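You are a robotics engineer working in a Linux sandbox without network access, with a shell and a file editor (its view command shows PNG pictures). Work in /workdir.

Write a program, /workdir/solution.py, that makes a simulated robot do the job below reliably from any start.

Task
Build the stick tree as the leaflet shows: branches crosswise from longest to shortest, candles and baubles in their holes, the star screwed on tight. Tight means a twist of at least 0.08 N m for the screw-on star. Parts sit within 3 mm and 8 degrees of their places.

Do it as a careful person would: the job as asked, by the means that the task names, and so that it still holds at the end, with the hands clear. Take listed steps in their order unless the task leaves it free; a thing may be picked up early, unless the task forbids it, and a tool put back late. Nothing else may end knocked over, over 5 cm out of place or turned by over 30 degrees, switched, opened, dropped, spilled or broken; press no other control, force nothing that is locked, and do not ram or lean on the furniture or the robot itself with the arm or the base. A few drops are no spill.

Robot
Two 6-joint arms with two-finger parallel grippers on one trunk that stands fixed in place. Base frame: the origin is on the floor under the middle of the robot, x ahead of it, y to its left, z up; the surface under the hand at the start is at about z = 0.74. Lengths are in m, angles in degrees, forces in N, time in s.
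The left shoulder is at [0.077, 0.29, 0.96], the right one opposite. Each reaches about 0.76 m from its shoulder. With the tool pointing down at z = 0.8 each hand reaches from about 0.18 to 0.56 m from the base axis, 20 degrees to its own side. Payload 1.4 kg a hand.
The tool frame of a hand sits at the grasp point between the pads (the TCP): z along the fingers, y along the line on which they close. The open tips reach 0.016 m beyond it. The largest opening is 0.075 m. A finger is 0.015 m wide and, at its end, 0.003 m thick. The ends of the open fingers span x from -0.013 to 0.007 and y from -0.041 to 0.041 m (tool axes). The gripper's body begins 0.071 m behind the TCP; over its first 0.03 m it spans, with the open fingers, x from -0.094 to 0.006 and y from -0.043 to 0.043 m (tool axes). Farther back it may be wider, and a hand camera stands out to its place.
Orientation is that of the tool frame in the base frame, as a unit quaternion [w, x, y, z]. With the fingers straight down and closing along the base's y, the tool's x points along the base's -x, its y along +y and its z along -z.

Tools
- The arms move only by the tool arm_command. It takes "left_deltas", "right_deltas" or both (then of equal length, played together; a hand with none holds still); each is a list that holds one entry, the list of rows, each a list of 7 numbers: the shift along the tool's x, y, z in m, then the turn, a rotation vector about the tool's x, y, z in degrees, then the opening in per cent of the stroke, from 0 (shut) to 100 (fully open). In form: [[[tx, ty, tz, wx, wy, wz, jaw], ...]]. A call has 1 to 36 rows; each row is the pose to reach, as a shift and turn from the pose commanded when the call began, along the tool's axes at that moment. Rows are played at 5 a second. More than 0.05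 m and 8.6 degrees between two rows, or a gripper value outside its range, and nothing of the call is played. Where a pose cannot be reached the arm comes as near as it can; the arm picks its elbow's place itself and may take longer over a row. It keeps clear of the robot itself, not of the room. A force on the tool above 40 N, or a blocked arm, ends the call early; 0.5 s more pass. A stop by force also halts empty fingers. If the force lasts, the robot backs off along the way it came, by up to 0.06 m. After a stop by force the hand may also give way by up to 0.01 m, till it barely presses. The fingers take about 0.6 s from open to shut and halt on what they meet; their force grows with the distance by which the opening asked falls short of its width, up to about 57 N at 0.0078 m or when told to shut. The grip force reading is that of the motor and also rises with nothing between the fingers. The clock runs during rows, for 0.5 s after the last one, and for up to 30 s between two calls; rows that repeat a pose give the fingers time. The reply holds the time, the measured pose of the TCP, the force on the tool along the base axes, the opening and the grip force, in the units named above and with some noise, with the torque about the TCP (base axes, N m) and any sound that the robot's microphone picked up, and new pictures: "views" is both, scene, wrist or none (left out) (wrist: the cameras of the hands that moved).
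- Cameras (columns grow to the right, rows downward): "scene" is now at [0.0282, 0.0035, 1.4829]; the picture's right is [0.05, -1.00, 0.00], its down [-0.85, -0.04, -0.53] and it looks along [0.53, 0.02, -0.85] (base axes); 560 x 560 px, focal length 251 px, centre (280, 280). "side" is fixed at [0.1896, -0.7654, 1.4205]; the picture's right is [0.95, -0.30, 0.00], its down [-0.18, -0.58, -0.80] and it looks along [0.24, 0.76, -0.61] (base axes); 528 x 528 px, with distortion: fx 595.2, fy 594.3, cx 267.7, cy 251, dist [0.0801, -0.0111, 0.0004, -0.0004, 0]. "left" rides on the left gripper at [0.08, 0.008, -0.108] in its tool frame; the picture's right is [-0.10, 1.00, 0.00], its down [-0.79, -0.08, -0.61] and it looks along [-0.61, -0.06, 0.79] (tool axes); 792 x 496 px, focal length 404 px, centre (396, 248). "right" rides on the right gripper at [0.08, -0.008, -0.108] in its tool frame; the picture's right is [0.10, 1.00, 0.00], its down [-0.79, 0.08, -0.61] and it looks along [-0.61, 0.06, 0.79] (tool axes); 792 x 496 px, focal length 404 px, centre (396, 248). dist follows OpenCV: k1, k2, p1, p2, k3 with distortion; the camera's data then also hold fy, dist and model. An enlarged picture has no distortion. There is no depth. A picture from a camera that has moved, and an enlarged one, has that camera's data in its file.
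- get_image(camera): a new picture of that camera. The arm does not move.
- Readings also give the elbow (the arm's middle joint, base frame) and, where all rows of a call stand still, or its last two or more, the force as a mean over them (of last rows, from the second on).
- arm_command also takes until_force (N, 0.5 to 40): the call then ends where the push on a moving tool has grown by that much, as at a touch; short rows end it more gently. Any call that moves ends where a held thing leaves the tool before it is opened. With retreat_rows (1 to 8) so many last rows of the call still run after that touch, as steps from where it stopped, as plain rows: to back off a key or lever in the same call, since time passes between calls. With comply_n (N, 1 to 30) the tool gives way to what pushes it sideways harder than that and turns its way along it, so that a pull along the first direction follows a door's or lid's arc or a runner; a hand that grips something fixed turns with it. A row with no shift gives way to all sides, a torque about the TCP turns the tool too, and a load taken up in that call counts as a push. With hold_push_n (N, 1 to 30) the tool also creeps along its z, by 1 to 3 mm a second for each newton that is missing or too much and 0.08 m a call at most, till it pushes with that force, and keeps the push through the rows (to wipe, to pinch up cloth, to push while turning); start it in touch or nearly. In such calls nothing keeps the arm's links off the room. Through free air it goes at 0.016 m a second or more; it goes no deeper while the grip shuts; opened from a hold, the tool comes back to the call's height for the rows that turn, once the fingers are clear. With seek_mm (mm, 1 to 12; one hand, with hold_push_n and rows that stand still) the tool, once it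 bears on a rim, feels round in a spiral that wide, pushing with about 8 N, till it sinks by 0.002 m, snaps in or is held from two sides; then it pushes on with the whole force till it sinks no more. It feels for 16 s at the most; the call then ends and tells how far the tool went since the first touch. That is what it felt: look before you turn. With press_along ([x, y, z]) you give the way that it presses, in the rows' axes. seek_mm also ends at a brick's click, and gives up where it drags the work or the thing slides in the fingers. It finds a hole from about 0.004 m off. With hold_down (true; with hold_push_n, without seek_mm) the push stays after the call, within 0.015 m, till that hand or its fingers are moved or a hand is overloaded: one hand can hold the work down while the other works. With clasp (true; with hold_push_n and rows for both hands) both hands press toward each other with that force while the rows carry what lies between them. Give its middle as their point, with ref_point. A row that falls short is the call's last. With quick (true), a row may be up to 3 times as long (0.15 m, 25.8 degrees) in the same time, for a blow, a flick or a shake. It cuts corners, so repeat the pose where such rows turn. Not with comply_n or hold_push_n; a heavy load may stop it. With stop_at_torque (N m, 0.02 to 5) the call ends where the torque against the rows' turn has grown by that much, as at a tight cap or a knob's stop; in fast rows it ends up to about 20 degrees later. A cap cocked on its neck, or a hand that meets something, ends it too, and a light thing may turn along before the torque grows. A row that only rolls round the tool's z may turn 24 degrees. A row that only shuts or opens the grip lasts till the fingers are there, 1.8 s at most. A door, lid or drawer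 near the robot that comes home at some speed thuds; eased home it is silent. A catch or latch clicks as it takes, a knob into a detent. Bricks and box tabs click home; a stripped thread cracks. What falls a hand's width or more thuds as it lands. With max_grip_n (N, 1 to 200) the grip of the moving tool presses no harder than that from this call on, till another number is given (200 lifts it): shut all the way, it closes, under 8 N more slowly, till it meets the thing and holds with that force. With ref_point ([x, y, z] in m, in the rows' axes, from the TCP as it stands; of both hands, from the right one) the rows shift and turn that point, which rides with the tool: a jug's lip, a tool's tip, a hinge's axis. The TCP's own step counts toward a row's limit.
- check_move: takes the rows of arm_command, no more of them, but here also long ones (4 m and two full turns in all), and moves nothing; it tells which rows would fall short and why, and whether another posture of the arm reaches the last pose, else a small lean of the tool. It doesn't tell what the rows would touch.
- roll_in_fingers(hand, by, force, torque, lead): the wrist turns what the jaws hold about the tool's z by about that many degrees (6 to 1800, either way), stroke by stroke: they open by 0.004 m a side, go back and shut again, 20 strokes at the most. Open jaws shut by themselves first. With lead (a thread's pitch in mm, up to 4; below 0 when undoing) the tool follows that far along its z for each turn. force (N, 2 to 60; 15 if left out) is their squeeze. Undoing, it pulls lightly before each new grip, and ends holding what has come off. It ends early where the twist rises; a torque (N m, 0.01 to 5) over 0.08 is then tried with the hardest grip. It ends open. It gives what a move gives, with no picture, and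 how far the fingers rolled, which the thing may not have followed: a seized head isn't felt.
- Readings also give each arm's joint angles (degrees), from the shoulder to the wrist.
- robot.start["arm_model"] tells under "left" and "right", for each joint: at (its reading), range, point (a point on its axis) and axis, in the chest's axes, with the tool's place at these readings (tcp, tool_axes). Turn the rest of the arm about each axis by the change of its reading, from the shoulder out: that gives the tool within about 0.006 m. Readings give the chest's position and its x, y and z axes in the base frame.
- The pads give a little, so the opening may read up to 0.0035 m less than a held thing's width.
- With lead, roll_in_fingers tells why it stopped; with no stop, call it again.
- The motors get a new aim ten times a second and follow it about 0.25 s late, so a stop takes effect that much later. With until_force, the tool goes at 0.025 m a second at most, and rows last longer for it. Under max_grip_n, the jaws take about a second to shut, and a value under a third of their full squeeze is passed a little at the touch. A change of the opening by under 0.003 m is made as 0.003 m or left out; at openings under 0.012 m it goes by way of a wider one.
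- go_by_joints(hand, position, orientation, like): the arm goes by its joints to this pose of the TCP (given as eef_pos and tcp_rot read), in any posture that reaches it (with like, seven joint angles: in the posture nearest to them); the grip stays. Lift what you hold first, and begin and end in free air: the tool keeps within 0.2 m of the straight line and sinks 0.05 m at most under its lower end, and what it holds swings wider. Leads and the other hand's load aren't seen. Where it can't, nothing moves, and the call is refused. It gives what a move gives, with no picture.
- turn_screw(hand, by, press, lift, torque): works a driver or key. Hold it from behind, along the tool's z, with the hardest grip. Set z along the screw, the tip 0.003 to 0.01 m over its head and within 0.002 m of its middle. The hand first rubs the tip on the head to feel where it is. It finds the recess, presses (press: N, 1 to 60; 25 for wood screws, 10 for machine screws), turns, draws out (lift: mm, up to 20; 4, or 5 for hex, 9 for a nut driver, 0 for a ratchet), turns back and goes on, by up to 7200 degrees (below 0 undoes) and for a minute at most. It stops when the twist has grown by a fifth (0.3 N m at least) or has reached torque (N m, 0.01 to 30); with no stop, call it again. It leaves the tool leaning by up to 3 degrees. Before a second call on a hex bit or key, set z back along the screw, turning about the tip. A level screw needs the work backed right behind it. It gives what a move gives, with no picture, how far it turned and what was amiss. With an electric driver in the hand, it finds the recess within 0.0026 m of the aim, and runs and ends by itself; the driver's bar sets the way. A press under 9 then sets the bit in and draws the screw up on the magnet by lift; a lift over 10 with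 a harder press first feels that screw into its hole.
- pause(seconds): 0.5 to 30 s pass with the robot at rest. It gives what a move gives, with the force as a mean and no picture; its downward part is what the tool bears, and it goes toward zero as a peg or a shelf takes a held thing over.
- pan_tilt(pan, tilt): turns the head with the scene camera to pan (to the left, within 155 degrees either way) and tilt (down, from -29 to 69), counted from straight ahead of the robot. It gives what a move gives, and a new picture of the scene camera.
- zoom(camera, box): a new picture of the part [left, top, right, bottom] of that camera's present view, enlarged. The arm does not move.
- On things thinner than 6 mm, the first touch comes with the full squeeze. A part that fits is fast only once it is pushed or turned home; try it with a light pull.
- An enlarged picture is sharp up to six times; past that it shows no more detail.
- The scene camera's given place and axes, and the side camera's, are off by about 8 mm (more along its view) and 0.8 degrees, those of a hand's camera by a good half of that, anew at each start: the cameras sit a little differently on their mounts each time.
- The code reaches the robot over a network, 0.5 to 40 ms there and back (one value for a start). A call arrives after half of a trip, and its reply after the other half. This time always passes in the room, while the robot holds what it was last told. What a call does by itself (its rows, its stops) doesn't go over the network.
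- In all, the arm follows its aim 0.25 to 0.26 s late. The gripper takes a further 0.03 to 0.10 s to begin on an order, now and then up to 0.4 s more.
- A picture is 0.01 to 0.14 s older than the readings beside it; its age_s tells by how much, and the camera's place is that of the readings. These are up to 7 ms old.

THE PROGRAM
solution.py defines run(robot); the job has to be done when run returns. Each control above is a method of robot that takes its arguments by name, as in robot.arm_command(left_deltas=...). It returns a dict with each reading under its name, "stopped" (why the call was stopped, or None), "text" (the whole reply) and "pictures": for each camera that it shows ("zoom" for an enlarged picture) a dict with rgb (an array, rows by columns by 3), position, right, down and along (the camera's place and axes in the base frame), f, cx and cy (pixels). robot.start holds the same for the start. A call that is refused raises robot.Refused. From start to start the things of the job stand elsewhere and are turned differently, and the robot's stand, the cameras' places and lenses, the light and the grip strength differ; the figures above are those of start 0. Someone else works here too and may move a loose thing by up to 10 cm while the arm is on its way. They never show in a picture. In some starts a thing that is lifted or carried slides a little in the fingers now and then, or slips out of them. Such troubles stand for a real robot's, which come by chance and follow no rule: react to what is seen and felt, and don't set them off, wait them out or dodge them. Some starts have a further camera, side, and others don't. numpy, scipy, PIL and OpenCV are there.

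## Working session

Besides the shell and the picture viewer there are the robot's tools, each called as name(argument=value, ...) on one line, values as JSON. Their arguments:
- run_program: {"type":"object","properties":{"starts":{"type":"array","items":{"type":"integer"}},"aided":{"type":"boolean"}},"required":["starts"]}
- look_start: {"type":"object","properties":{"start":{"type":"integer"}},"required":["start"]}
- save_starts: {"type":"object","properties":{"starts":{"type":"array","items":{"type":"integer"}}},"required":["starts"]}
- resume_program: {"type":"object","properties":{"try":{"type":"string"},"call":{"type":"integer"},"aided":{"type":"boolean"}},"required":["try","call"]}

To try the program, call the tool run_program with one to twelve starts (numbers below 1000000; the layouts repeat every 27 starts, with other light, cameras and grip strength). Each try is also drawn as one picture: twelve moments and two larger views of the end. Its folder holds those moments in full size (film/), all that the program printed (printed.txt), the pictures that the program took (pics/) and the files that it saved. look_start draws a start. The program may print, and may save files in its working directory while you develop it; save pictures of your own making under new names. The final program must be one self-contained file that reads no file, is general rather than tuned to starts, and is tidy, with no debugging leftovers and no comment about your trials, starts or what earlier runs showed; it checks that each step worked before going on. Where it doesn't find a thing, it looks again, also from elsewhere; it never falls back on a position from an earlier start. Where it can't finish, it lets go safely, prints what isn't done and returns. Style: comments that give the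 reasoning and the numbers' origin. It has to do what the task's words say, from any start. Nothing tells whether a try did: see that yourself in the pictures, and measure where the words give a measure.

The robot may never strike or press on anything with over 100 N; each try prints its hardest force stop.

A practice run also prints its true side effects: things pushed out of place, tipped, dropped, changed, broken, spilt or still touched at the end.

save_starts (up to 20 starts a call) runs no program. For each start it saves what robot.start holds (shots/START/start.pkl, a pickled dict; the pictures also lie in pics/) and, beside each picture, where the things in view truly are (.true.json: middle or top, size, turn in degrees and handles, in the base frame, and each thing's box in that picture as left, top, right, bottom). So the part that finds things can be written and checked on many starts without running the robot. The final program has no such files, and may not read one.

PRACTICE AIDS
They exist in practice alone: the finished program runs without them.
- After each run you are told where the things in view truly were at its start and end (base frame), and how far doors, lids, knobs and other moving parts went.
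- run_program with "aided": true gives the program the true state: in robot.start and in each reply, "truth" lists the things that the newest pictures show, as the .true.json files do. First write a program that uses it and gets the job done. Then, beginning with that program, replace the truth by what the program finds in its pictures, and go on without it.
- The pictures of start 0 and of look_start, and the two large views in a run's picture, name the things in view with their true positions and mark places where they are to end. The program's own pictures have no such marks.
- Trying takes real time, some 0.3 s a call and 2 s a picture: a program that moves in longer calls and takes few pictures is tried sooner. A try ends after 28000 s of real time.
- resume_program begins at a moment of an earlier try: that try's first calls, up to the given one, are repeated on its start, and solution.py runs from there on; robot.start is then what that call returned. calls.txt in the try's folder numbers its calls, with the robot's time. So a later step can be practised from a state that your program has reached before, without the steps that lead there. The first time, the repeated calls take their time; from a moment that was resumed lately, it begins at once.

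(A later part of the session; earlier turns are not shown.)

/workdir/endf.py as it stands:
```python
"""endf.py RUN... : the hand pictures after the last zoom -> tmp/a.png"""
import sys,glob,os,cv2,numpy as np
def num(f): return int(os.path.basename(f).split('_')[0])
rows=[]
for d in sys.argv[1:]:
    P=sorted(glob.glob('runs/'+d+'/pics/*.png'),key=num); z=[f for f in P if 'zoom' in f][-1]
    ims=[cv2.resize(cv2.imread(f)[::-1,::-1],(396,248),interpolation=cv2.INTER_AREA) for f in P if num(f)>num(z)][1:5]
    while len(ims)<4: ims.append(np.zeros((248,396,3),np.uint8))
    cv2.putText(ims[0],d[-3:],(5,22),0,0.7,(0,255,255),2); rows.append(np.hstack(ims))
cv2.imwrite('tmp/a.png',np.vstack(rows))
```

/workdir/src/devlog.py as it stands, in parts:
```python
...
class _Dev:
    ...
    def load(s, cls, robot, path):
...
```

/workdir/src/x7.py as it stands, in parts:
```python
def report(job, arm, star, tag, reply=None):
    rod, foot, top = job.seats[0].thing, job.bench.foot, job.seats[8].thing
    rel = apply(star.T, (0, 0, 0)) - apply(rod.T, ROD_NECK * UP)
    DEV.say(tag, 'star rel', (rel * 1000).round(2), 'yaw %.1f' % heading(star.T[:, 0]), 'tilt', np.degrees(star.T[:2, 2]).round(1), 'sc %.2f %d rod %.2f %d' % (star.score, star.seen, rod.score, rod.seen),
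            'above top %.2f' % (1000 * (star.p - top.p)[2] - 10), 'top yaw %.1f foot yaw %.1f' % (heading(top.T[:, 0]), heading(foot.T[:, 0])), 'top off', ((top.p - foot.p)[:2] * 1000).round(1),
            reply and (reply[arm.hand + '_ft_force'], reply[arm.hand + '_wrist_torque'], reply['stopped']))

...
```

run_program(starts=[143,144,145,146,149,150,152,155,156,157,158,159])

```text
start 143: the program ran to its end; ended at 1611 s after 886 calls; force stops 0; side effects: none; picture: runs/045_start143/film.png
truly, at the start (base frame, m): square trunk rod middle [0.524, 0.025, 0.855], turned -90.0 degrees; tree branch middle [0.399, 0.212, 0.759], turned -90.0 degrees; tree branch middle [0.459, -0.312, 0.759], turned -90.0 degrees; tree branch middle [0.339, -0.312, 0.759], turned -90.0 degrees; tree branch middle [0.323, 0.213, 0.759], turned -94.0 degrees; tree branch middle [0.255, 0.191, 0.759], turned -81.0 degrees; tree branch middle [0.248, -0.31, 0.759], turned 103.0 degrees; tree branch middle [0.262, -0.003, 0.759], turned 76.0 degrees; tree branch middle [0.34, 0.044, 0.759], turned -3.0 degrees; wooden candle middle [0.522, 0.115, 0.783], turned -90.0 degrees; wooden candle middle [0.522, -0.215, 0.783], turned -90.0 degrees; wooden candle middle [0.522, 0.17, 0.783], turned -90.0 degrees; wooden candle middle [0.522, -0.27, 0.783], turned -90.0 degrees; wooden bauble middle [0.482, 0.081, 0.764], turned 170.0 degrees; wooden bauble middle [0.313, -0.103, 0.764], turned 87.0 degrees; wooden bauble middle [0.546, 0.066, 0.764], turned -101.0 degrees
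truly, at the end (base frame, m): square trunk rod middle [0.401, -0.05, 0.875], turned -94.0 degrees; tree branch middle [0.401, -0.05, 0.819], turned -91.0 degrees; tree branch middle [0.401, -0.05, 0.839], turned 178.0 degrees; tree branch middle [0.401, -0.05, 0.859], turned -92.0 degrees; tree branch middle [0.402, -0.05, 0.879], turned 177.0 degrees; tree branch middle [0.402, -0.05, 0.899], turned -92.0 degrees; tree branch middle [0.402, -0.05, 0.919], turned 178.0 degrees; tree branch middle [0.402, -0.05, 0.939], turned 88.0 degrees; tree branch middle [0.402, -0.05, 0.959], turned 178.0 degrees; wooden candle middle [0.404, 0.064, 0.848], turned -162.0 degrees; wooden candle middle [0.399, -0.163, 0.848], turned -22.0 degrees; wooden candle middle [0.3, -0.046, 0.868], turned -78.0 degrees; wooden candle middle [0.503, -0.053, 0.868], turned -6.0 degrees; wooden bauble middle [0.35, -0.048, 0.931], turned -144.0 degrees; wooden bauble middle [0.399, -0.113, 0.911], turned 108.0 degrees; wooden bauble middle [0.404, 0.014, 0.911], turned -136.0 degrees
The tree is built, and the star is tight.

start 144: the program ran to its end; ended at 1932 s after 1051 calls; force stops 0; side effects: none; picture: runs/045_start144/film.png
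truly, at the start (base frame, m): square trunk rod middle [0.574, 0.025, 0.855], turned -90.0 degrees; tree branch middle [0.427, 0.317, 0.759], turned 87.0 degrees; tree branch middle [0.515, -0.27, 0.759], turned 94.0 degrees; tree branch middle [0.389, -0.312, 0.759], turned -90.0 degrees; tree branch middle [0.509, 0.212, 0.759], turned -90.0 degrees; tree branch middle [0.303, 0.277, 0.759], turned 84.0 degrees; tree branch middle [0.449, -0.312, 0.759], turned -90.0 degrees; tree branch middle [0.306, -0.32, 0.759], turned -161.0 degrees; tree branch middle [0.308, 0.03, 0.759], turned 59.0 degrees; wooden candle middle [0.572, 0.115, 0.783], turned -90.0 degrees; wooden candle middle [0.572, -0.215, 0.783], turned -90.0 degrees; wooden candle middle [0.572, 0.17, 0.783], turned -90.0 degrees; wooden candle middle [0.572, -0.27, 0.783], turned -90.0 degrees; wooden bauble middle [0.536, -0.091, 0.764], turned 45.0 degrees; wooden bauble middle [0.65, -0.388, 0.748], turned -104.0 degrees; wooden bauble middle [0.381, 0.255, 0.764], turned -115.0 degrees
truly, at the end (base frame, m): square trunk rod middle [0.449, -0.049, 0.875], turned -94.0 degrees; tree branch middle [0.449, -0.049, 0.819], turned -90.0 degrees; tree branch middle [0.449, -0.049, 0.839], turned -1.0 degrees; tree branch middle [0.449, -0.049, 0.859], turned -91.0 degrees; tree branch middle [0.449, -0.049, 0.879], turned -1.0 degrees; tree branch middle [0.449, -0.049, 0.899], turned 88.0 degrees; tree branch middle [0.449, -0.049, 0.919], turned 178.0 degrees; tree branch middle [0.449, -0.049, 0.939], turned 88.0 degrees; tree branch middle [0.449, -0.049, 0.959], turned -2.0 degrees; wooden candle middle [0.449, -0.163, 0.848], turned 6.0 degrees; wooden candle middle [0.348, -0.048,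 0.868], turned -107.0 degrees; wooden candle middle [0.449, 0.065, 0.848], turned -153.0 degrees; wooden candle middle [0.551, -0.05, 0.868], turned -5.0 degrees; wooden bauble middle [0.451, 0.015, 0.911], turned -93.0 degrees; wooden bauble middle [0.448, -0.113, 0.911], turned -76.0 degrees; wooden bauble middle [0.501, -0.05, 0.931], turned -137.0 degrees
Trouble: an arm fell short.
Trouble: the bauble sits badly in the fingers.
The tree is built, and the star is tight.

start 145: the program ran to its end; ended at 1809 s after 999 calls; force stops 0; side effects: none; picture: runs/045_start145/film.png
truly, at the start (base frame, m): square trunk rod middle [0.524, 0.125, 0.855], turned -90.0 degrees; tree branch middle [0.399, 0.312, 0.759], turned -90.0 degrees; tree branch middle [0.459, -0.212, 0.759], turned -90.0 degrees; tree branch middle [0.339, -0.212, 0.759], turned -90.0 degrees; tree branch middle [0.463, 0.229, 0.759], turned 88.0 degrees; tree branch middle [0.246, 0.218, 0.759], turned -59.0 degrees; tree branch middle [0.22, -0.203, 0.755], turned 90.0 degrees; tree branch middle [0.215, -0.049, 0.756], turned -76.0 degrees; tree branch middle [0.339, 0.312, 0.759], turned -90.0 degrees; wooden candle middle [0.522, 0.215, 0.783], turned -90.0 degrees; wooden candle middle [0.522, -0.115, 0.783], turned -90.0 degrees; wooden candle middle [0.522, 0.27, 0.783], turned -90.0 degrees; wooden candle middle [0.522, -0.17, 0.783], turned -90.0 degrees; wooden bauble middle [0.539, 0.079, 0.764], turned 60.0 degrees; wooden bauble middle [0.398, -0.209, 0.764], turned -13.0 degrees; wooden bauble middle [0.271, 0.388, 0.764], turned -62.0 degrees
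truly, at the end (base frame, m): square trunk rod middle [0.399, 0.05, 0.875], turned -95.0 degrees; tree branch middle [0.399, 0.05, 0.819], turned 89.0 degrees; tree branch middle [0.399, 0.05, 0.839], turned 178.0 degrees; tree branch middle [0.399, 0.05, 0.859], turned -92.0 degrees; tree branch middle [0.399, 0.05, 0.879], turned 178.0 degrees; tree branch middle [0.399, 0.05, 0.899], turned -92.0 degrees; tree branch middle [0.399, 0.05, 0.919], turned 177.0 degrees; tree branch middle [0.399, 0.05, 0.939], turned -93.0 degrees; tree branch middle [0.399, 0.05, 0.959], turned 177.0 degrees; wooden candle middle [0.298, 0.054, 0.868], turned -85.0 degrees; wooden candle middle [0.402, 0.164, 0.848], turned -179.0 degrees; wooden candle middle [0.5, 0.047, 0.868], turned 174.0 degrees; wooden candle middle [0.396, -0.064, 0.848], turned -28.0 degrees; wooden bauble middle [0.396, -0.013, 0.911], turned -129.0 degrees; wooden bauble middle [0.45, 0.048, 0.931], turned 9.0 degrees; wooden bauble middle [0.348, 0.053, 0.931], turned -151.0 degrees
Trouble: an arm fell short.
The tree is built, and the star is tight.

start 146: the program ran to its end; ended at 1709 s after 921 calls; force stops 0; side effects: none; picture: runs/045_start146/film.png
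truly, at the start (base frame, m): square trunk rod middle [0.524, 0.025, 0.855], turned -90.0 degrees; tree branch middle [0.399, 0.212, 0.759], turned -90.0 degrees; tree branch middle [0.489, -0.147, 0.759], turned -6.0 degrees; tree branch middle [0.253, -0.111, 0.759], turned 87.0 degrees; tree branch middle [0.459, 0.212, 0.759], turned -90.0 degrees; tree branch middle [0.324, 0.232, 0.759], turned -64.0 degrees; tree branch middle [0.355, -0.35, 0.759], turned 73.0 degrees; tree branch middle [0.224, -0.348, 0.758], turned 53.0 degrees; tree branch middle [0.255, 0.086, 0.759], turned 150.0 degrees; wooden candle middle [0.522, 0.115, 0.783], turned -90.0 degrees; wooden candle middle [0.522, -0.215, 0.783], turned -90.0 degrees; wooden candle middle [0.522, 0.17, 0.783], turned -90.0 degrees; wooden candle middle [0.522, -0.27, 0.783], turned -90.0 degrees; wooden bauble middle [0.447, 0.347, 0.764], turned -16.0 degrees; wooden bauble middle [0.546, -0.345, 0.764], turned -70.0 degrees; wooden bauble middle [0.509, 0.362, 0.755], turned 81.0 degrees
truly, at the end (base frame, m): square trunk rod middle [0.401, -0.05, 0.875], turned -95.0 degrees; tree branch middle [0.401, -0.05, 0.819], turned -92.0 degrees; tree branch middle [0.401, -0.05, 0.839], turned -3.0 degrees; tree branch middle [0.401, -0.05, 0.859], turned 87.0 degrees; tree branch middle [0.401, -0.05, 0.879], turned -4.0 degrees; tree branch middle [0.401, -0.05, 0.899], turned -93.0 degrees; tree branch middle [0.401, -0.05, 0.919], turned -4.0 degrees; tree branch middle [0.401, -0.05, 0.939], turned -94.0 degrees; tree branch middle [0.401, -0.05, 0.959], turned 176.0 degrees; wooden candle middle [0.405, 0.064, 0.848], turned -169.0 degrees; wooden candle middle [0.397, -0.164, 0.848],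 turned -19.0 degrees; wooden candle middle [0.299, -0.045, 0.868], turned -94.0 degrees; wooden candle middle [0.502, -0.055, 0.868], turned -1.0 degrees; wooden bauble middle [0.35, -0.047, 0.931], turned -24.0 degrees; wooden bauble middle [0.397, -0.114, 0.911], turned 19.0 degrees; wooden bauble middle [0.405, 0.014, 0.911], turned -25.0 degrees
The tree is built, and the star is tight.

start 149: the program ran to its end; ended at 1771 s after 1018 calls; force stops 0; side effects: none; picture: runs/045_start149/film.png
truly, at the start (base frame, m): square trunk rod middle [0.574, 0.075, 0.855], turned -90.0 degrees; tree branch middle [0.449, 0.262, 0.759], turned -90.0 degrees; tree branch middle [0.509, -0.262, 0.759], turned -90.0 degrees; tree branch middle [0.389, -0.262, 0.759], turned -90.0 degrees; tree branch middle [0.512, 0.365, 0.759], turned -95.0 degrees; tree branch middle [0.313, 0.316, 0.759], turned 66.0 degrees; tree branch middle [0.449, -0.262, 0.759], turned -90.0 degrees; tree branch middle [0.301, -0.149, 0.759], turned 24.0 degrees; tree branch middle [0.284, 0.192, 0.759], turned 45.0 degrees; wooden candle middle [0.572, 0.165, 0.783], turned -90.0 degrees; wooden candle middle [0.572, -0.165, 0.783], turned -90.0 degrees; wooden candle middle [0.572, 0.22, 0.783], turned -90.0 degrees; wooden candle middle [0.572, -0.22, 0.783], turned -90.0 degrees; wooden bauble middle [0.536, 0.135, 0.764], turned -50.0 degrees; wooden bauble middle [0.325, -0.287, 0.764], turned -61.0 degrees; wooden bauble middle [0.579, 0.133, 0.764], turned 40.0 degrees
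truly, at the end (base frame, m): square trunk rod middle [0.45, 0.0, 0.875], turned -93.0 degrees; tree branch middle [0.45, 0.0, 0.819], turned -90.0 degrees; tree branch middle [0.45, 0.0, 0.839], turned 179.0 degrees; tree branch middle [0.451, 0.0, 0.859], turned -91.0 degrees; tree branch middle [0.451, 0.0, 0.879], turned 179.0 degrees; tree branch middle [0.451, 0.0, 0.899], turned -92.0 degrees; tree branch middle [0.451, 0.0, 0.919], turned 178.0 degrees; tree branch middle [0.451, 0.0, 0.939], turned 88.0 degrees; tree branch middle [0.45, 0.0, 0.959], turned -2.0 degrees; wooden candle middle [0.45, -0.114, 0.848], turned -76.0 degrees; wooden candle middle [0.552, -0.001, 0.868], turned -13.0 degrees; wooden candle middle [0.451, 0.114, 0.848], turned -165.0 degrees; wooden candle middle [0.349, 0.001, 0.868], turned -107.0 degrees; wooden bauble middle [0.453, 0.064, 0.911], turned -99.0 degrees; wooden bauble middle [0.399, 0.002, 0.931], turned -5.0 degrees; wooden bauble middle [0.449, -0.064, 0.911], turned 23.0 degrees
The tree is built, and the star is tight.

start 150: the program ran to its end; ended at 1705 s after 966 calls; force stops 0; side effects: none; picture: runs/045_start150/film.png
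truly, at the start (base frame, m): square trunk rod middle [0.574, 0.125, 0.855], turned -90.0 degrees; tree branch middle [0.449, 0.312, 0.759], turned -90.0 degrees; tree branch middle [0.45, -0.062, 0.759], turned 171.0 degrees; tree branch middle [0.389, -0.212, 0.759], turned -90.0 degrees; tree branch middle [0.509, 0.312, 0.759], turned -90.0 degrees; tree branch middle [0.356, 0.261, 0.759], turned -76.0 degrees; tree branch middle [0.449, -0.212, 0.759], turned -90.0 degrees; tree branch middle [0.306, -0.076, 0.759], turned 96.0 degrees; tree branch middle [0.294, 0.15, 0.759], turned -4.0 degrees; wooden candle middle [0.572, 0.215, 0.783], turned -90.0 degrees; wooden candle middle [0.572, -0.115, 0.783], turned -90.0 degrees; wooden candle middle [0.572, 0.27, 0.783], turned -90.0 degrees; wooden candle middle [0.572, -0.17, 0.783], turned -90.0 degrees; wooden bauble middle [0.374, 0.435, 0.764], turned 136.0 degrees; wooden bauble middle [0.507, -0.133, 0.764], turned -42.0 degrees; wooden bauble middle [0.548, 0.446, 0.764], turned -123.0 degrees
truly, at the end (base frame, m): square trunk rod middle [0.45, 0.05, 0.875], turned -93.0 degrees; tree branch middle [0.45, 0.05, 0.819], turned 89.0 degrees; tree branch middle [0.45, 0.05, 0.839], turned 178.0 degrees; tree branch middle [0.45, 0.05, 0.859], turned -92.0 degrees; tree branch middle [0.45, 0.05, 0.879], turned 178.0 degrees; tree branch middle [0.451, 0.05, 0.899], turned -91.0 degrees; tree branch middle [0.451, 0.05, 0.919], turned 179.0 degrees; tree branch middle [0.451, 0.05, 0.939], turned 89.0 degrees; tree branch middle [0.451, 0.05, 0.959], turned -1.0 degrees; wooden candle middle [0.349, 0.052, 0.868], turned -82.0 degrees; wooden candle middle [0.451, 0.164, 0.848], turned -178.0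 degrees; wooden candle middle [0.552, 0.047, 0.868], turned 178.0 degrees; wooden candle middle [0.449, -0.064, 0.848], turned -17.0 degrees; wooden bauble middle [0.451, 0.113, 0.911], turned 16.0 degrees; wooden bauble middle [0.502, 0.048, 0.931], turned 7.0 degrees; wooden bauble middle [0.399, 0.05, 0.931], turned -139.0 degrees
The tree is built, and the star is tight.

start 152: the program ran to its end; ended at 1740 s after 929 calls; force stops 0; side effects: none; picture: runs/045_start152/film.png
truly, at the start (base frame, m): square trunk rod middle [0.574, 0.025, 0.855], turned -90.0 degrees; tree branch middle [0.449, 0.212, 0.759], turned -90.0 degrees; tree branch middle [0.509, -0.312, 0.759], turned -90.0 degrees; tree branch middle [0.317, -0.298, 0.759], turned 128.0 degrees; tree branch middle [0.507, 0.188, 0.759], turned 82.0 degrees; tree branch middle [0.342, 0.016, 0.759], turned 105.0 degrees; tree branch middle [0.449, -0.312, 0.759], turned -90.0 degrees; tree branch middle [0.307, -0.15, 0.759], turned -41.0 degrees; tree branch middle [0.271, 0.239, 0.757], turned 123.0 degrees; wooden candle middle [0.572, 0.115, 0.783], turned -90.0 degrees; wooden candle middle [0.572, -0.215, 0.783], turned -90.0 degrees; wooden candle middle [0.572, 0.17, 0.783], turned -90.0 degrees; wooden candle middle [0.572, -0.27, 0.783], turned -90.0 degrees; wooden bauble middle [0.405, 0.272, 0.764], turned -144.0 degrees; wooden bauble middle [0.539, -0.139, 0.764], turned 13.0 degrees; wooden bauble middle [0.354, 0.144, 0.764], turned 144.0 degrees
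truly, at the end (base frame, m): square trunk rod middle [0.451, -0.049, 0.875], turned -94.0 degrees; tree branch middle [0.451, -0.049, 0.819], turned -91.0 degrees; tree branch middle [0.451, -0.049, 0.839], turned 178.0 degrees; tree branch middle [0.451, -0.049, 0.859], turned 88.0 degrees; tree branch middle [0.451, -0.049, 0.879], turned 177.0 degrees; tree branch middle [0.451, -0.049, 0.899], turned 87.0 degrees; tree branch middle [0.451, -0.049, 0.919], turned 177.0 degrees; tree branch middle [0.451, -0.049, 0.939], turned 87.0 degrees; tree branch middle [0.451, -0.049, 0.959], turned -3.0 degrees; wooden candle middle [0.448, -0.163, 0.848], turned 0.0 degrees; wooden candle middle [0.349, -0.045, 0.868], turned -105.0 degrees; wooden candle middle [0.453, 0.065, 0.848], turned -166.0 degrees; wooden candle middle [0.552, -0.052, 0.868], turned 0.0 degrees; wooden bauble middle [0.454, 0.015, 0.911], turned 139.0 degrees; wooden bauble middle [0.447, -0.113, 0.911], turned 38.0 degrees; wooden bauble middle [0.502, -0.052, 0.931], turned 173.0 degrees
Trouble: the bauble sits badly in the fingers.
The tree is built, and the star is tight.

start 155: the program ran to its end; ended at 1848 s after 1023 calls; force stops 0; side effects: none; picture: runs/045_start155/film.png
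truly, at the start (base frame, m): square trunk rod middle [0.524, 0.125, 0.855], turned -90.0 degrees; tree branch middle [0.214, 0.287, 0.756], turned -95.0 degrees; tree branch middle [0.201, -0.221, 0.75], turned 88.0 degrees; tree branch middle [0.339, -0.212, 0.759], turned -90.0 degrees; tree branch middle [0.459, 0.312, 0.759], turned -90.0 degrees; tree branch middle [0.287, 0.329, 0.759], turned 96.0 degrees; tree branch middle [0.45, -0.275, 0.759], turned -91.0 degrees; tree branch middle [0.442, -0.117, 0.759], turned -143.0 degrees; tree branch middle [0.39, 0.394, 0.759], turned -134.0 degrees; wooden candle middle [0.522, 0.215, 0.783], turned -90.0 degrees; wooden candle middle [0.522, -0.115, 0.783], turned -90.0 degrees; wooden candle middle [0.522, 0.27, 0.783], turned -90.0 degrees; wooden candle middle [0.522, -0.17, 0.783], turned -90.0 degrees; wooden bauble middle [0.36, 0.159, 0.764], turned -84.0 degrees; wooden bauble middle [0.444, -0.181, 0.764], turned -88.0 degrees; wooden bauble middle [0.356, 0.308, 0.764], turned 77.0 degrees
truly, at the end (base frame, m): square trunk rod middle [0.398, 0.051, 0.875], turned -95.0 degrees; tree branch middle [0.398, 0.051, 0.819], turned -91.0 degrees; tree branch middle [0.398, 0.051, 0.839], turned 179.0 degrees; tree branch middle [0.398, 0.051, 0.859], turned -92.0 degrees; tree branch middle [0.398, 0.051, 0.879], turned 178.0 degrees; tree branch middle [0.398, 0.051, 0.899], turned 88.0 degrees; tree branch middle [0.398, 0.051, 0.919], turned 178.0 degrees; tree branch middle [0.398, 0.051, 0.939], turned -92.0 degrees; tree branch middle [0.398, 0.051, 0.959], turned 178.0 degrees; wooden candle middle [0.5, 0.048, 0.868], turned -170.0 degrees; wooden candle middle [0.401, 0.165, 0.848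], turned 178.0 degrees; wooden candle middle [0.297, 0.053, 0.868], turned -106.0 degrees; wooden candle middle [0.395, -0.063, 0.848], turned -16.0 degrees; wooden bauble middle [0.397, -0.013, 0.911], turned -37.0 degrees; wooden bauble middle [0.347, 0.053, 0.931], turned -95.0 degrees; wooden bauble middle [0.45, 0.049, 0.931], turned 52.0 degrees
Trouble: the fingers missed the branch 1.
The tree is built, and the star is tight.

start 156: the program ran to its end; ended at 1645 s after 906 calls; force stops 0; side effects: none; picture: runs/045_start156/film.png
truly, at the start (base frame, m): square trunk rod middle [0.524, -0.025, 0.855], turned -90.0 degrees; tree branch middle [0.399, 0.162, 0.759], turned -90.0 degrees; tree branch middle [0.46, -0.383, 0.759], turned -91.0 degrees; tree branch middle [0.339, -0.362, 0.759], turned -90.0 degrees; tree branch middle [0.459, 0.162, 0.759], turned -90.0 degrees; tree branch middle [0.264, -0.052, 0.759], turned 111.0 degrees; tree branch middle [0.231, -0.308, 0.759], turned 66.0 degrees; tree branch middle [0.234, -0.43, 0.759], turned -150.0 degrees; tree branch middle [0.306, 0.268, 0.759], turned 40.0 degrees; wooden candle middle [0.522, 0.065, 0.783], turned -90.0 degrees; wooden candle middle [0.522, -0.265, 0.783], turned -90.0 degrees; wooden candle middle [0.522, 0.12, 0.783], turned -90.0 degrees; wooden candle middle [0.522, -0.32, 0.783], turned -90.0 degrees; wooden bauble middle [0.46, 0.0, 0.764], turned 125.0 degrees; wooden bauble middle [0.557, -0.359, 0.755], turned 108.0 degrees; wooden bauble middle [0.4, -0.004, 0.764], turned -137.0 degrees
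truly, at the end (base frame, m): square trunk rod middle [0.401, -0.1, 0.875], turned -95.0 degrees; tree branch middle [0.401, -0.1, 0.819], turned -92.0 degrees; tree branch middle [0.401, -0.1, 0.839], turned -2.0 degrees; tree branch middle [0.401, -0.1, 0.859], turned 88.0 degrees; tree branch middle [0.401, -0.1, 0.879], turned 178.0 degrees; tree branch middle [0.401, -0.1, 0.899], turned 87.0 degrees; tree branch middle [0.401, -0.1, 0.919], turned 177.0 degrees; tree branch middle [0.401, -0.1, 0.939], turned 87.0 degrees; tree branch middle [0.401, -0.1, 0.959], turned -3.0 degrees; wooden candle middle [0.396, -0.214, 0.848], turned 3.0 degrees; wooden candle middle [0.299, -0.097, 0.868], turned -92.0 degrees; wooden candle middle [0.405, 0.014, 0.848], turned -155.0 degrees; wooden candle middle [0.502, -0.103, 0.868], turned -1.0 degrees; wooden bauble middle [0.404, -0.036, 0.911], turned 126.0 degrees; wooden bauble middle [0.35, -0.097, 0.931], turned 104.0 degrees; wooden bauble middle [0.397, -0.164, 0.911], turned -79.0 degrees
The tree is built, and the star is tight.

start 157: the program ran to its end; ended at 1822 s after 1000 calls; force stops 0; side effects: none; picture: runs/045_start157/film.png
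truly, at the start (base frame, m): square trunk rod middle [0.574, 0.125, 0.855], turned -90.0 degrees; tree branch middle [0.449, 0.312, 0.759], turned -90.0 degrees; tree branch middle [0.509, -0.212, 0.759], turned -90.0 degrees; tree branch middle [0.389, -0.212, 0.759], turned -90.0 degrees; tree branch middle [0.509, 0.312, 0.759], turned -90.0 degrees; tree branch middle [0.353, 0.43, 0.759], turned -45.0 degrees; tree branch middle [0.31, -0.202, 0.759], turned 119.0 degrees; tree branch middle [0.334, -0.021, 0.759], turned 123.0 degrees; tree branch middle [0.376, 0.185, 0.759], turned -54.0 degrees; wooden candle middle [0.572, 0.215, 0.783], turned -90.0 degrees; wooden candle middle [0.572, -0.115, 0.783], turned -90.0 degrees; wooden candle middle [0.572, 0.27, 0.783], turned -90.0 degrees; wooden candle middle [0.572, -0.17, 0.783], turned -90.0 degrees; wooden bauble middle [0.566, 0.156, 0.764], turned 179.0 degrees; wooden bauble middle [0.468, -0.056, 0.764], turned 86.0 degrees; wooden bauble middle [0.505, 0.169, 0.764], turned 178.0 degrees
truly, at the end (base frame, m): square trunk rod middle [0.449, 0.051, 0.875], turned -94.0 degrees; tree branch middle [0.449, 0.051, 0.819], turned 88.0 degrees; tree branch middle [0.449, 0.051, 0.839], turned 179.0 degrees; tree branch middle [0.449, 0.051, 0.859], turned -92.0 degrees; tree branch middle [0.449, 0.051, 0.879], turned -2.0 degrees; tree branch middle [0.449, 0.051, 0.899], turned -92.0 degrees; tree branch middle [0.449, 0.051, 0.919], turned 178.0 degrees; tree branch middle [0.449, 0.051, 0.939], turned 88.0 degrees; tree branch middle [0.449, 0.051, 0.959], turned -2.0 degrees; wooden candle middle [0.347, 0.053, 0.868], turned -75.0 degrees; wooden candle middle [0.452, 0.165, 0.848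], turned -179.0 degrees; wooden candle middle [0.55, 0.048, 0.868], turned -179.0 degrees; wooden candle middle [0.445, -0.063, 0.848], turned -14.0 degrees; wooden bauble middle [0.451, 0.115, 0.911], turned 176.0 degrees; wooden bauble middle [0.447, -0.013, 0.911], turned 149.0 degrees; wooden bauble middle [0.5, 0.049, 0.931], turned 159.0 degrees
Trouble: the bauble sits badly in the fingers.
The tree is built, and the star is tight.

start 158: the program ran to its end; ended at 2121 s after 1165 calls; force stops 0; side effects: none; picture: runs/045_start158/film.png
truly, at the start (base frame, m): square trunk rod middle [0.474, 0.125, 0.855], turned -90.0 degrees; tree branch middle [0.349, 0.312, 0.759], turned -90.0 degrees; tree branch middle [0.409, -0.212, 0.759], turned -90.0 degrees; tree branch middle [0.24, 0.026, 0.759], turned -91.0 degrees; tree branch middle [0.409, 0.312, 0.759], turned -90.0 degrees; tree branch middle [0.236, 0.24, 0.759], turned -1.0 degrees; tree branch middle [0.349, -0.212, 0.759], turned -90.0 degrees; tree branch middle [0.214, -0.244, 0.759], turned 95.0 degrees; tree branch middle [0.272, 0.374, 0.759], turned -154.0 degrees; wooden candle middle [0.472, 0.215, 0.783], turned -90.0 degrees; wooden candle middle [0.472, -0.115, 0.783], turned -90.0 degrees; wooden candle middle [0.472, 0.27, 0.783], turned -90.0 degrees; wooden candle middle [0.472, -0.17, 0.783], turned -90.0 degrees; wooden bauble middle [0.36, 0.156, 0.764], turned -77.0 degrees; wooden bauble middle [0.174, -0.148, 0.755], turned -135.0 degrees; wooden bauble middle [0.438, 0.43, 0.764], turned -167.0 degrees
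truly, at the end (base frame, m): square trunk rod middle [0.349, 0.051, 0.875], turned -94.0 degrees; tree branch middle [0.349, 0.05, 0.819], turned -91.0 degrees; tree branch middle [0.349, 0.05, 0.839], turned -1.0 degrees; tree branch middle [0.348, 0.051, 0.859], turned -92.0 degrees; tree branch middle [0.348, 0.051, 0.879], turned 178.0 degrees; tree branch middle [0.349, 0.051, 0.899], turned 89.0 degrees; tree branch middle [0.348, 0.051, 0.919], turned 179.0 degrees; tree branch middle [0.348, 0.051, 0.939], turned 88.0 degrees; tree branch middle [0.348, 0.051, 0.959], turned 178.0 degrees; wooden candle middle [0.35, 0.164, 0.848], turned -160.0 degrees; wooden candle middle [0.247, 0.052, 0.868], turned -117.0 degrees; wooden candle middle [0.45, 0.049, 0.868], turned -107.0 degrees; wooden candle middle [0.347, -0.063, 0.848], turned -14.0 degrees; wooden bauble middle [0.348, -0.014, 0.911], turned -39.0 degrees; wooden bauble middle [0.35, 0.114, 0.911], turned 121.0 degrees; wooden bauble middle [0.4, 0.049, 0.931], turned 97.0 degrees
Trouble: the branch 3 is not where it was.
Trouble: the branch 2 slipped out of the fingers.
Trouble: the star is not where it was.
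Trouble: there is no way to take the star.
Trouble: there is no way to take the star.
Trouble: the star is not to be seen.
The tree is built, and the star is tight.

start 159: the program ran to its end; ended at 1828 s after 1023 calls; force stops 0; side effects: none; picture: runs/045_start159/film.png
truly, at the start (base frame, m): square trunk rod middle [0.574, 0.125, 0.855], turned -90.0 degrees; tree branch middle [0.449, 0.312, 0.759], turned -90.0 degrees; tree branch middle [0.509, -0.212, 0.759], turned -90.0 degrees; tree branch middle [0.305, -0.024, 0.759], turned 60.0 degrees; tree branch middle [0.516, 0.374, 0.759], turned -96.0 degrees; tree branch middle [0.327, 0.256, 0.759], turned 92.0 degrees; tree branch middle [0.449, -0.212, 0.759], turned -90.0 degrees; tree branch middle [0.336, -0.248, 0.759], turned -110.0 degrees; tree branch middle [0.371, 0.427, 0.759], turned 173.0 degrees; wooden candle middle [0.572, 0.215, 0.783], turned -90.0 degrees; wooden candle middle [0.572, -0.115, 0.783], turned -90.0 degrees; wooden candle middle [0.572, 0.27, 0.783], turned -90.0 degrees; wooden candle middle [0.572, -0.17, 0.783], turned -90.0 degrees; wooden bauble middle [0.276, 0.203, 0.754], turned -105.0 degrees; wooden bauble middle [0.523, -0.063, 0.764], turned 33.0 degrees; wooden bauble middle [0.483, 0.147, 0.764], turned -43.0 degrees
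truly, at the end (base frame, m): square trunk rod middle [0.449, 0.05, 0.875], turned -94.0 degrees; tree branch middle [0.449, 0.05, 0.819], turned -91.0 degrees; tree branch middle [0.449, 0.05, 0.839], turned 179.0 degrees; tree branch middle [0.449, 0.05, 0.859], turned 88.0 degrees; tree branch middle [0.449, 0.05, 0.879], turned 178.0 degrees; tree branch middle [0.449, 0.05, 0.899], turned 88.0 degrees; tree branch middle [0.449, 0.05, 0.919], turned 178.0 degrees; tree branch middle [0.448, 0.05, 0.939], turned -93.0 degrees; tree branch middle [0.448, 0.05, 0.959], turned 177.0 degrees; wooden candle middle [0.348, 0.052, 0.868], turned -72.0 degrees; wooden candle middle [0.451, 0.164, 0.848], turned -178.0 degrees; wooden candle middle [0.551, 0.048, 0.868], turned -170.0 degrees; wooden candle middle [0.447, -0.064, 0.848], turned -19.0 degrees; wooden bauble middle [0.5, 0.048, 0.931], turned -137.0 degrees; wooden bauble middle [0.447, -0.014, 0.911], turned 39.0 degrees; wooden bauble middle [0.452, 0.114, 0.911], turned 46.0 degrees
The tree is built, and the star is tight.
```

```bash
cd /workdir && export OMP_NUM_THREADS=1 && cp -r src src_bak19
cat endm.py; python endm.py 045; ls -t tmp | head -3; ls runs/045_start146/film
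```

```text
"""endm.py RUNNO : last zoom of each try -> tmp/a.png ; star close-ups -> tmp/b.png"""
import sys,glob,os,json,cv2,numpy as np
def num(f): return int(os.path.basename(f).split('_')[0])
def grid(ims,cols):
    while len(ims)%cols: ims.append(0*ims[0])
    return np.vstack([np.hstack(ims[i:i+cols]) for i in range(0,len(ims),cols)])
A=[];B=[]
for d in sorted(glob.glob('runs/%s_*'%sys.argv[1])):
    P=sorted(glob.glob(d+'/pics/*.png'),key=num); z=[f for f in P if 'zoom' in f][-1]
    im=cv2.resize(cv2.imread(z),(380,380),interpolation=cv2.INTER_AREA); tag=d.split('start')[-1]
    cv2.putText(im,tag,(5,22),0,0.7,(0,255,255),2); A.append(im)
    after=[f for f in P if num(f)>num(z)]
    if not after: B.append(0*im); continue
    im=cv2.imread(after[0]); hsv=cv2.cvtColor(im,cv2.COLOR_BGR2HSV)
    m=((hsv[...,0]>17)&(hsv[...,0]<32)&(hsv[...,1]>170)&(hsv[...,2]>60)).astype(np.uint8); m[260:]=0
    n,lab,st,c=cv2.connectedComponentsWithStats(m); k=1+np.argmax(st[1:,4]) if n>1 else 0; u,v=c[k].astype(int)
    big=cv2.copyMakeBorder(im,200,200,200,200,0); im=cv2.resize(big[v+200-110:v+200+70,u+200-90:u+200+90][::-1,::-1],(380,380),interpolation=cv2.INTER_CUBIC)
    cv2.putText(im,tag,(5,22),0,0.7,(0,255,255),2); B.append(im)
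cv2.imwrite('tmp/a.png',grid(A,4)); cv2.imwrite('tmp/b.png',grid(B,4))
b.png
a.png
o1.txt
00_0s.png
01_54s.png
02_97s.png
03_171s.png
04_251s.png
05_405s.png
06_560s.png
07_821s.png
08_961s.png
09_1188s.png
10_1397s.png
11_1709s.png
```

View /workdir/tmp/a.png

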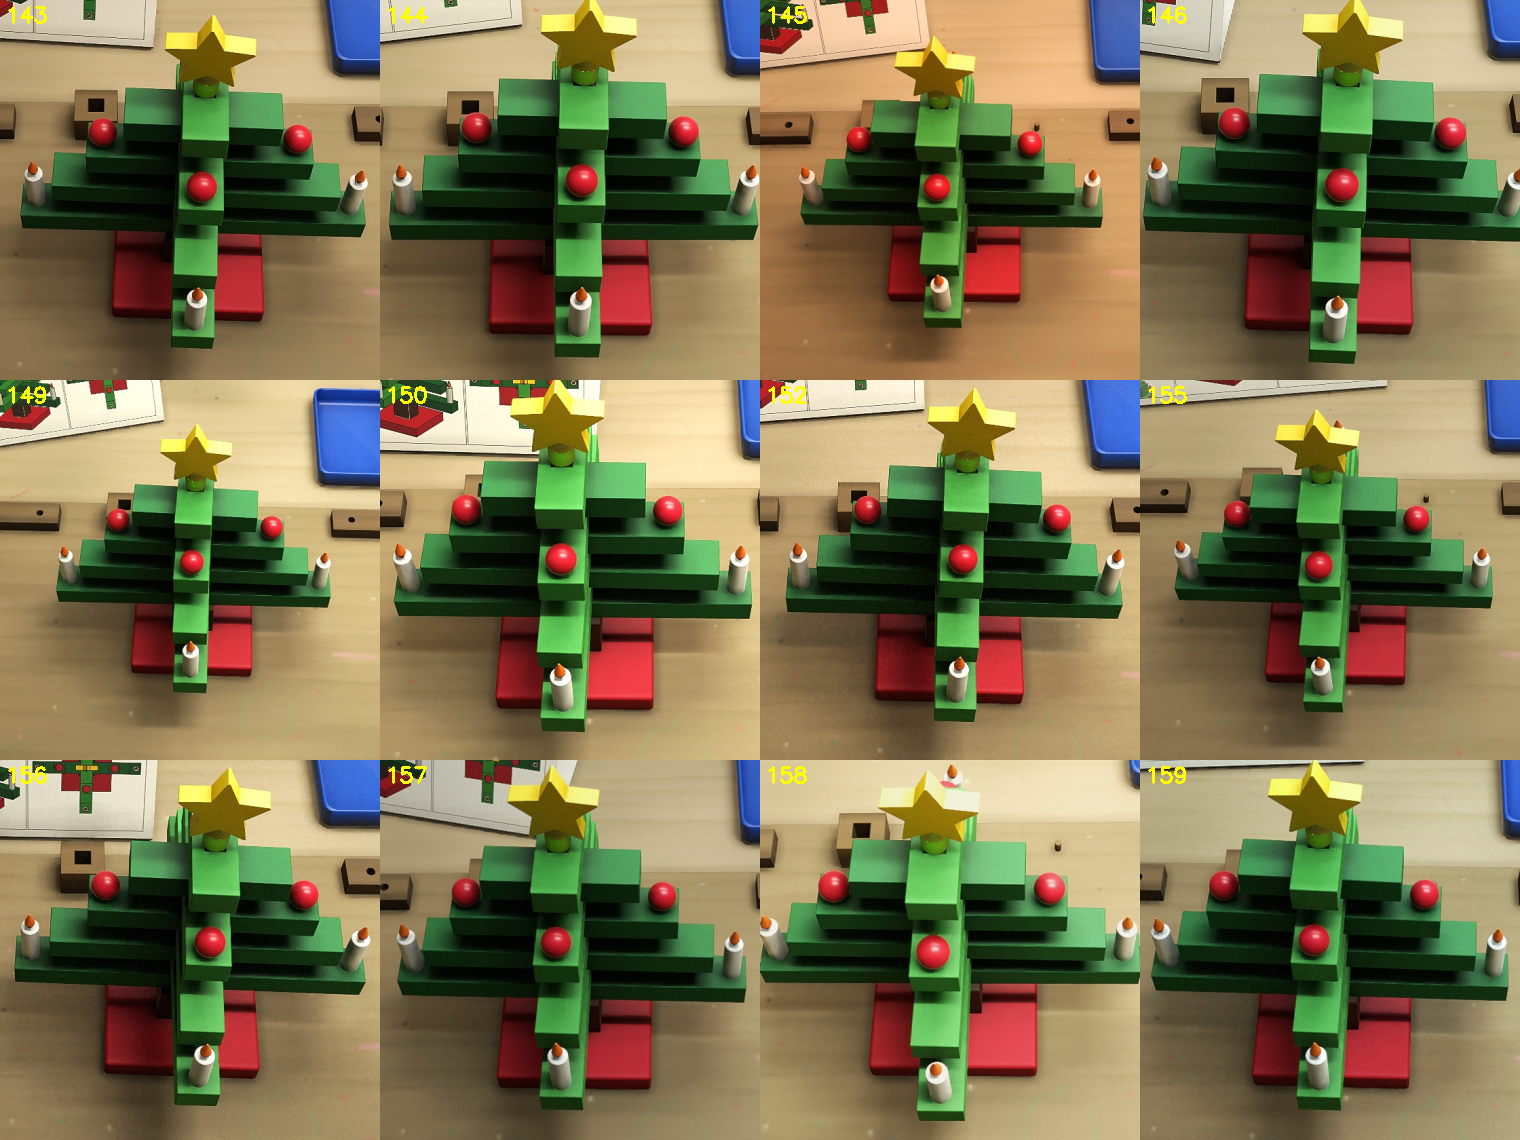

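View /workdir/tmp/b.png

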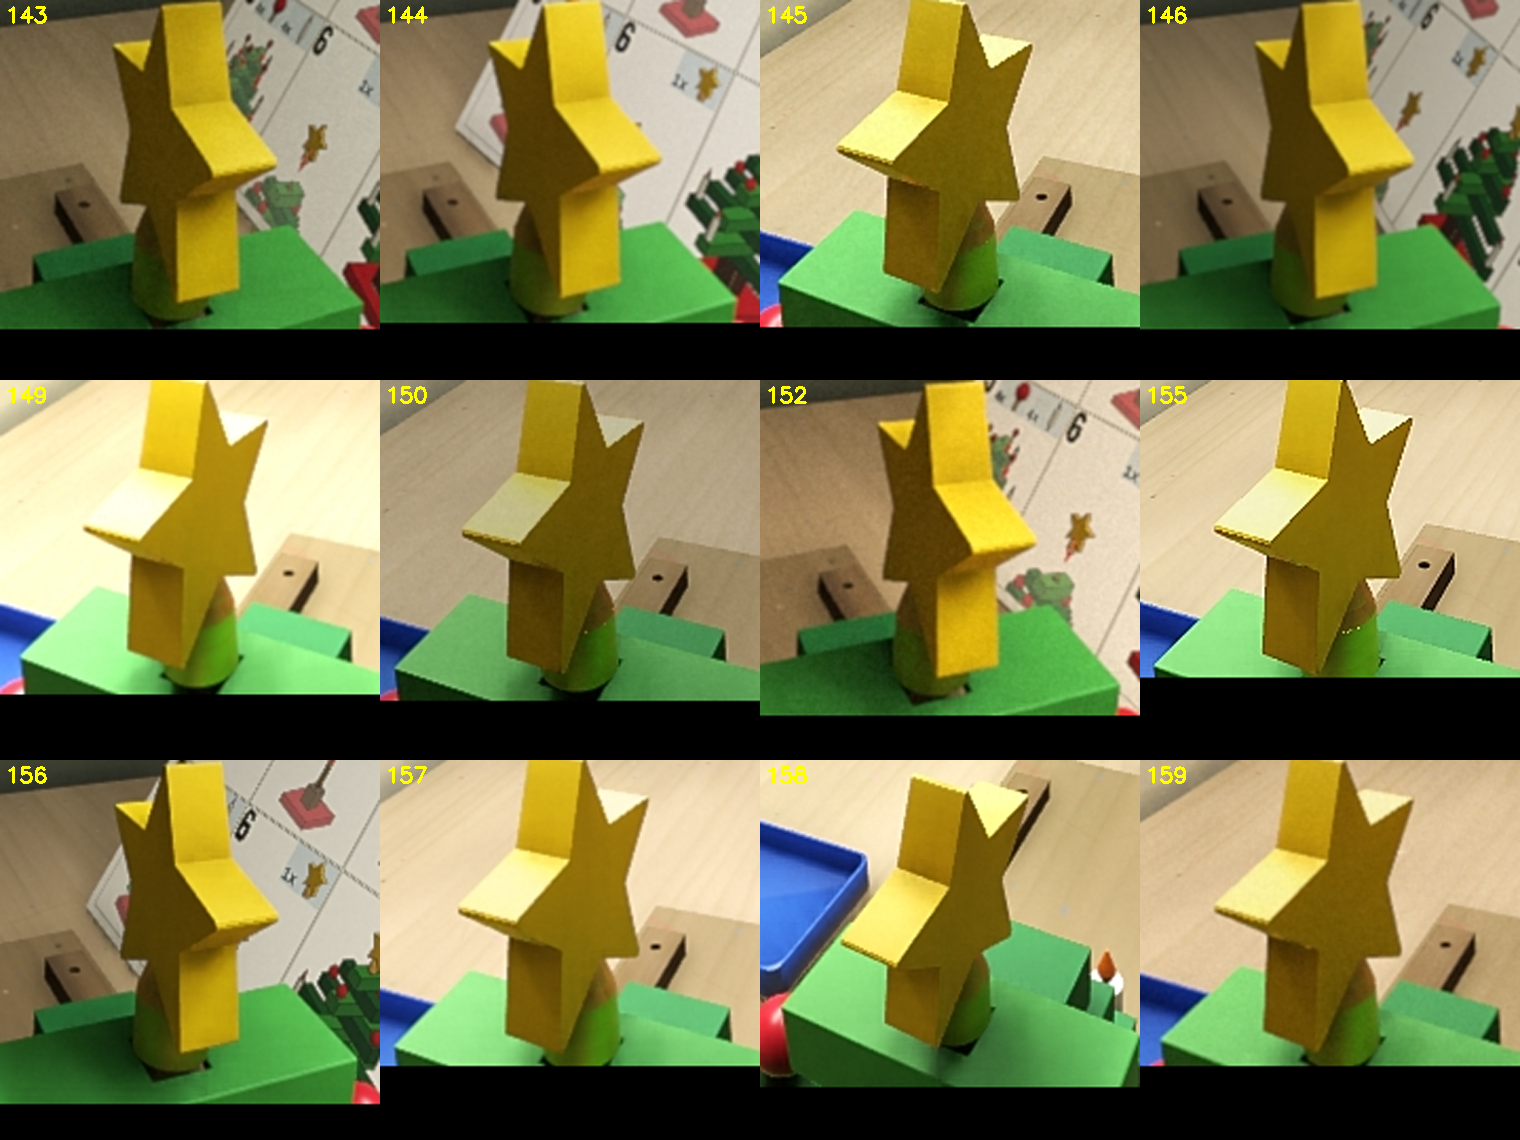

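```bash
cd /workdir && export OMP_NUM_THREADS=1 && cat > t170.py <<'E'
"""foot's front edge against branch 1's front edge in the last zoom, then ornaments' offsets from the truth"""
import glob,os,json,cv2,numpy as np
num=lambda f:int(os.path.basename(f).split('_')[0])
TR={143:((.401,-.05),[(.404,.064),(.399,-.163),(.3,-.046),(.503,-.053),(.35,-.048),(.399,-.113),(.404,.014)]),
144:((.449,-.049),[(.449,.065),(.449,-.163),(.348,-.048),(.551,-.05),(.451,.015),(.448,-.113),(.501,-.05)]),
145:((.399,.05),[(.402,.164),(.396,-.064),(.298,.054),(.5,.047),(.396,-.013),(.45,.048),(.348,.053)]),
146:((.401,-.05),[(.405,.064),(.397,-.164),(.299,-.045),(.502,-.055),(.35,-.047),(.397,-.114),(.405,.014)]),
149:((.45,0),[(.451,.114),(.45,-.114),(.552,-.001),(.349,.001),(.453,.064),(.399,.002),(.449,-.064)]),
150:((.45,.05),[(.451,.164),(.449,-.064),(.349,.052),(.552,.047),(.451,.113),(.502,.048),(.399,.05)]),
152:((.451,-.049),[(.453,.065),(.448,-.163),(.349,-.045),(.552,-.052),(.454,.015),(.447,-.113),(.502,-.052)]),
155:((.398,.051),[(.401,.165),(.395,-.063),(.5,.048),(.297,.053),(.397,-.013),(.347,.053),(.45,.049)]),
156:((.401,-.1),[(.405,.014),(.396,-.214),(.299,-.097),(.502,-.103),(.404,-.036),(.35,-.097),(.397,-.164)]),
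157:((.449,.051),[(.452,.165),(.445,-.063),(.347,.053),(.55,.048),(.451,.115),(.447,-.013),(.5,.049)]),
158:((.349,.05),[(.35,.164),(.347,-.063),(.247,.052),(.45,.049),(.348,-.014),(.35,.114),(.4,.049)]),
159:((.449,.05),[(.451,.164),(.447,-.064),(.348,.052),(.551,.048),(.5,.048),(.447,-.014),(.452,.114)])}
def edge(mask,j,z):
    U=np.where(mask.any(0))[0]; V=mask.shape[0]-mask[::-1].argmax(0)[U]
    d=np.outer((U-j['cx'])/j['f'],j['right'])+np.outer((V-j['cy'])/j['f'],j['down'])+j['along']; P=j['position']+d*((z-j['position'][2])/d[:,2])[:,None]
    rng=np.random.default_rng(0); best=None
    for _ in range(500):
        a,b=P[rng.choice(len(P),2,False)]; k=(a[0]-b[0])/(a[1]-b[1]+1e-9); m=abs(P[:,0]-a[0]-k*(P[:,1]-a[1]))<0.0007
        if abs(k)<0.2 and (best is None or m.sum()>best.sum()): best=m
    return -np.degrees(np.arctan(np.polyfit(P[best,1],P[best,0],1)[0])),best.mean()
for s,(c,O) in TR.items():
    f=sorted(glob.glob('runs/045_start%d/pics/*zoom.png'%s),key=num)[-1]; j=json.load(open(f[:-3]+'json')); j={k:np.array(v) for k,v in j.items()}
    h=cv2.cvtColor(cv2.GaussianBlur(cv2.imread(f),(3,3),0),cv2.COLOR_BGR2HSV)
    def big(m): n,l,st,_=cv2.connectedComponentsWithStats(m.astype(np.uint8)); return np.isin(l,[i for i in range(1,n) if st[i,4]>0.3*st[1:,4].max()])
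    foot,a=edge(big(((h[...,0]<5)|(h[...,0]>170))&(h[...,1]>170)),j,0.749); b1,b=edge(big((h[...,0]>45)&(h[...,0]<85)&(h[...,1]>90)),j,0.809)
    O=np.array(O)-c; true1=-np.degrees(np.arctan2(*(O[0]-O[1]))); yaw=np.radians(true1+foot-b1)
    L=O@np.array([[np.cos(yaw),-np.sin(yaw)],[np.sin(yaw),np.cos(yaw)]])
    print(s,'foot yaw %.1f'%np.degrees(yaw),'(%.2f %.2f)'%(a,b),'aside mm',(abs(L).min(1)*1000).round(1))
E
python t170.py; python endf.py 045_start143 045_start146 045_start149 045_start156
```

```text
143 foot yaw -1.4 (0.92 0.83) aside mm [0.2 0.8 1.5 0.5 0.7 0.5 1.4]
144 foot yaw -0.5 (0.92 0.83) aside mm [1.  1.  0.1 0.1 1.5 0.5 0.6]
145 foot yaw -1.2 (0.91 0.67) aside mm [0.6 0.6 1.9 0.9 1.7 0.9 1.9]
146 foot yaw -2.1 (0.93 0.85) aside mm [0.2 0.2 1.2 1.3 1.1 1.6 1.6]
149 foot yaw -0.7 (0.90 0.83) aside mm [0.5 1.5 0.3 0.3 2.2 1.3 0.2]
150 foot yaw -0.5 (0.91 0.82) aside mm [0.1 0.1 1.1 2.  0.4 1.5 0.5]
152 foot yaw -1.5 (0.92 0.83) aside mm [1.  0.  1.3 0.4 1.3 2.3 1.7]
155 foot yaw -0.9 (0.90 0.81) aside mm [1.1 1.1 1.3 0.3 0.1 1.2 1.1]
156 foot yaw -1.8 (0.91 0.80) aside mm [0.4 1.4 0.2 0.2 1.  1.4 2. ]
157 foot yaw -1.2 (0.89 0.82) aside mm [0.7 1.7 0.1 0.9 0.7 0.7 1. ]
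158 foot yaw -0.9 (0.92 0.82) aside mm [0.8 0.3 0.4 0.6 0.  0.  0.2]
159 foot yaw -0.5 (0.88 0.82) aside mm [0.9 0.9 1.  1.  1.5 1.4 2.4]
```

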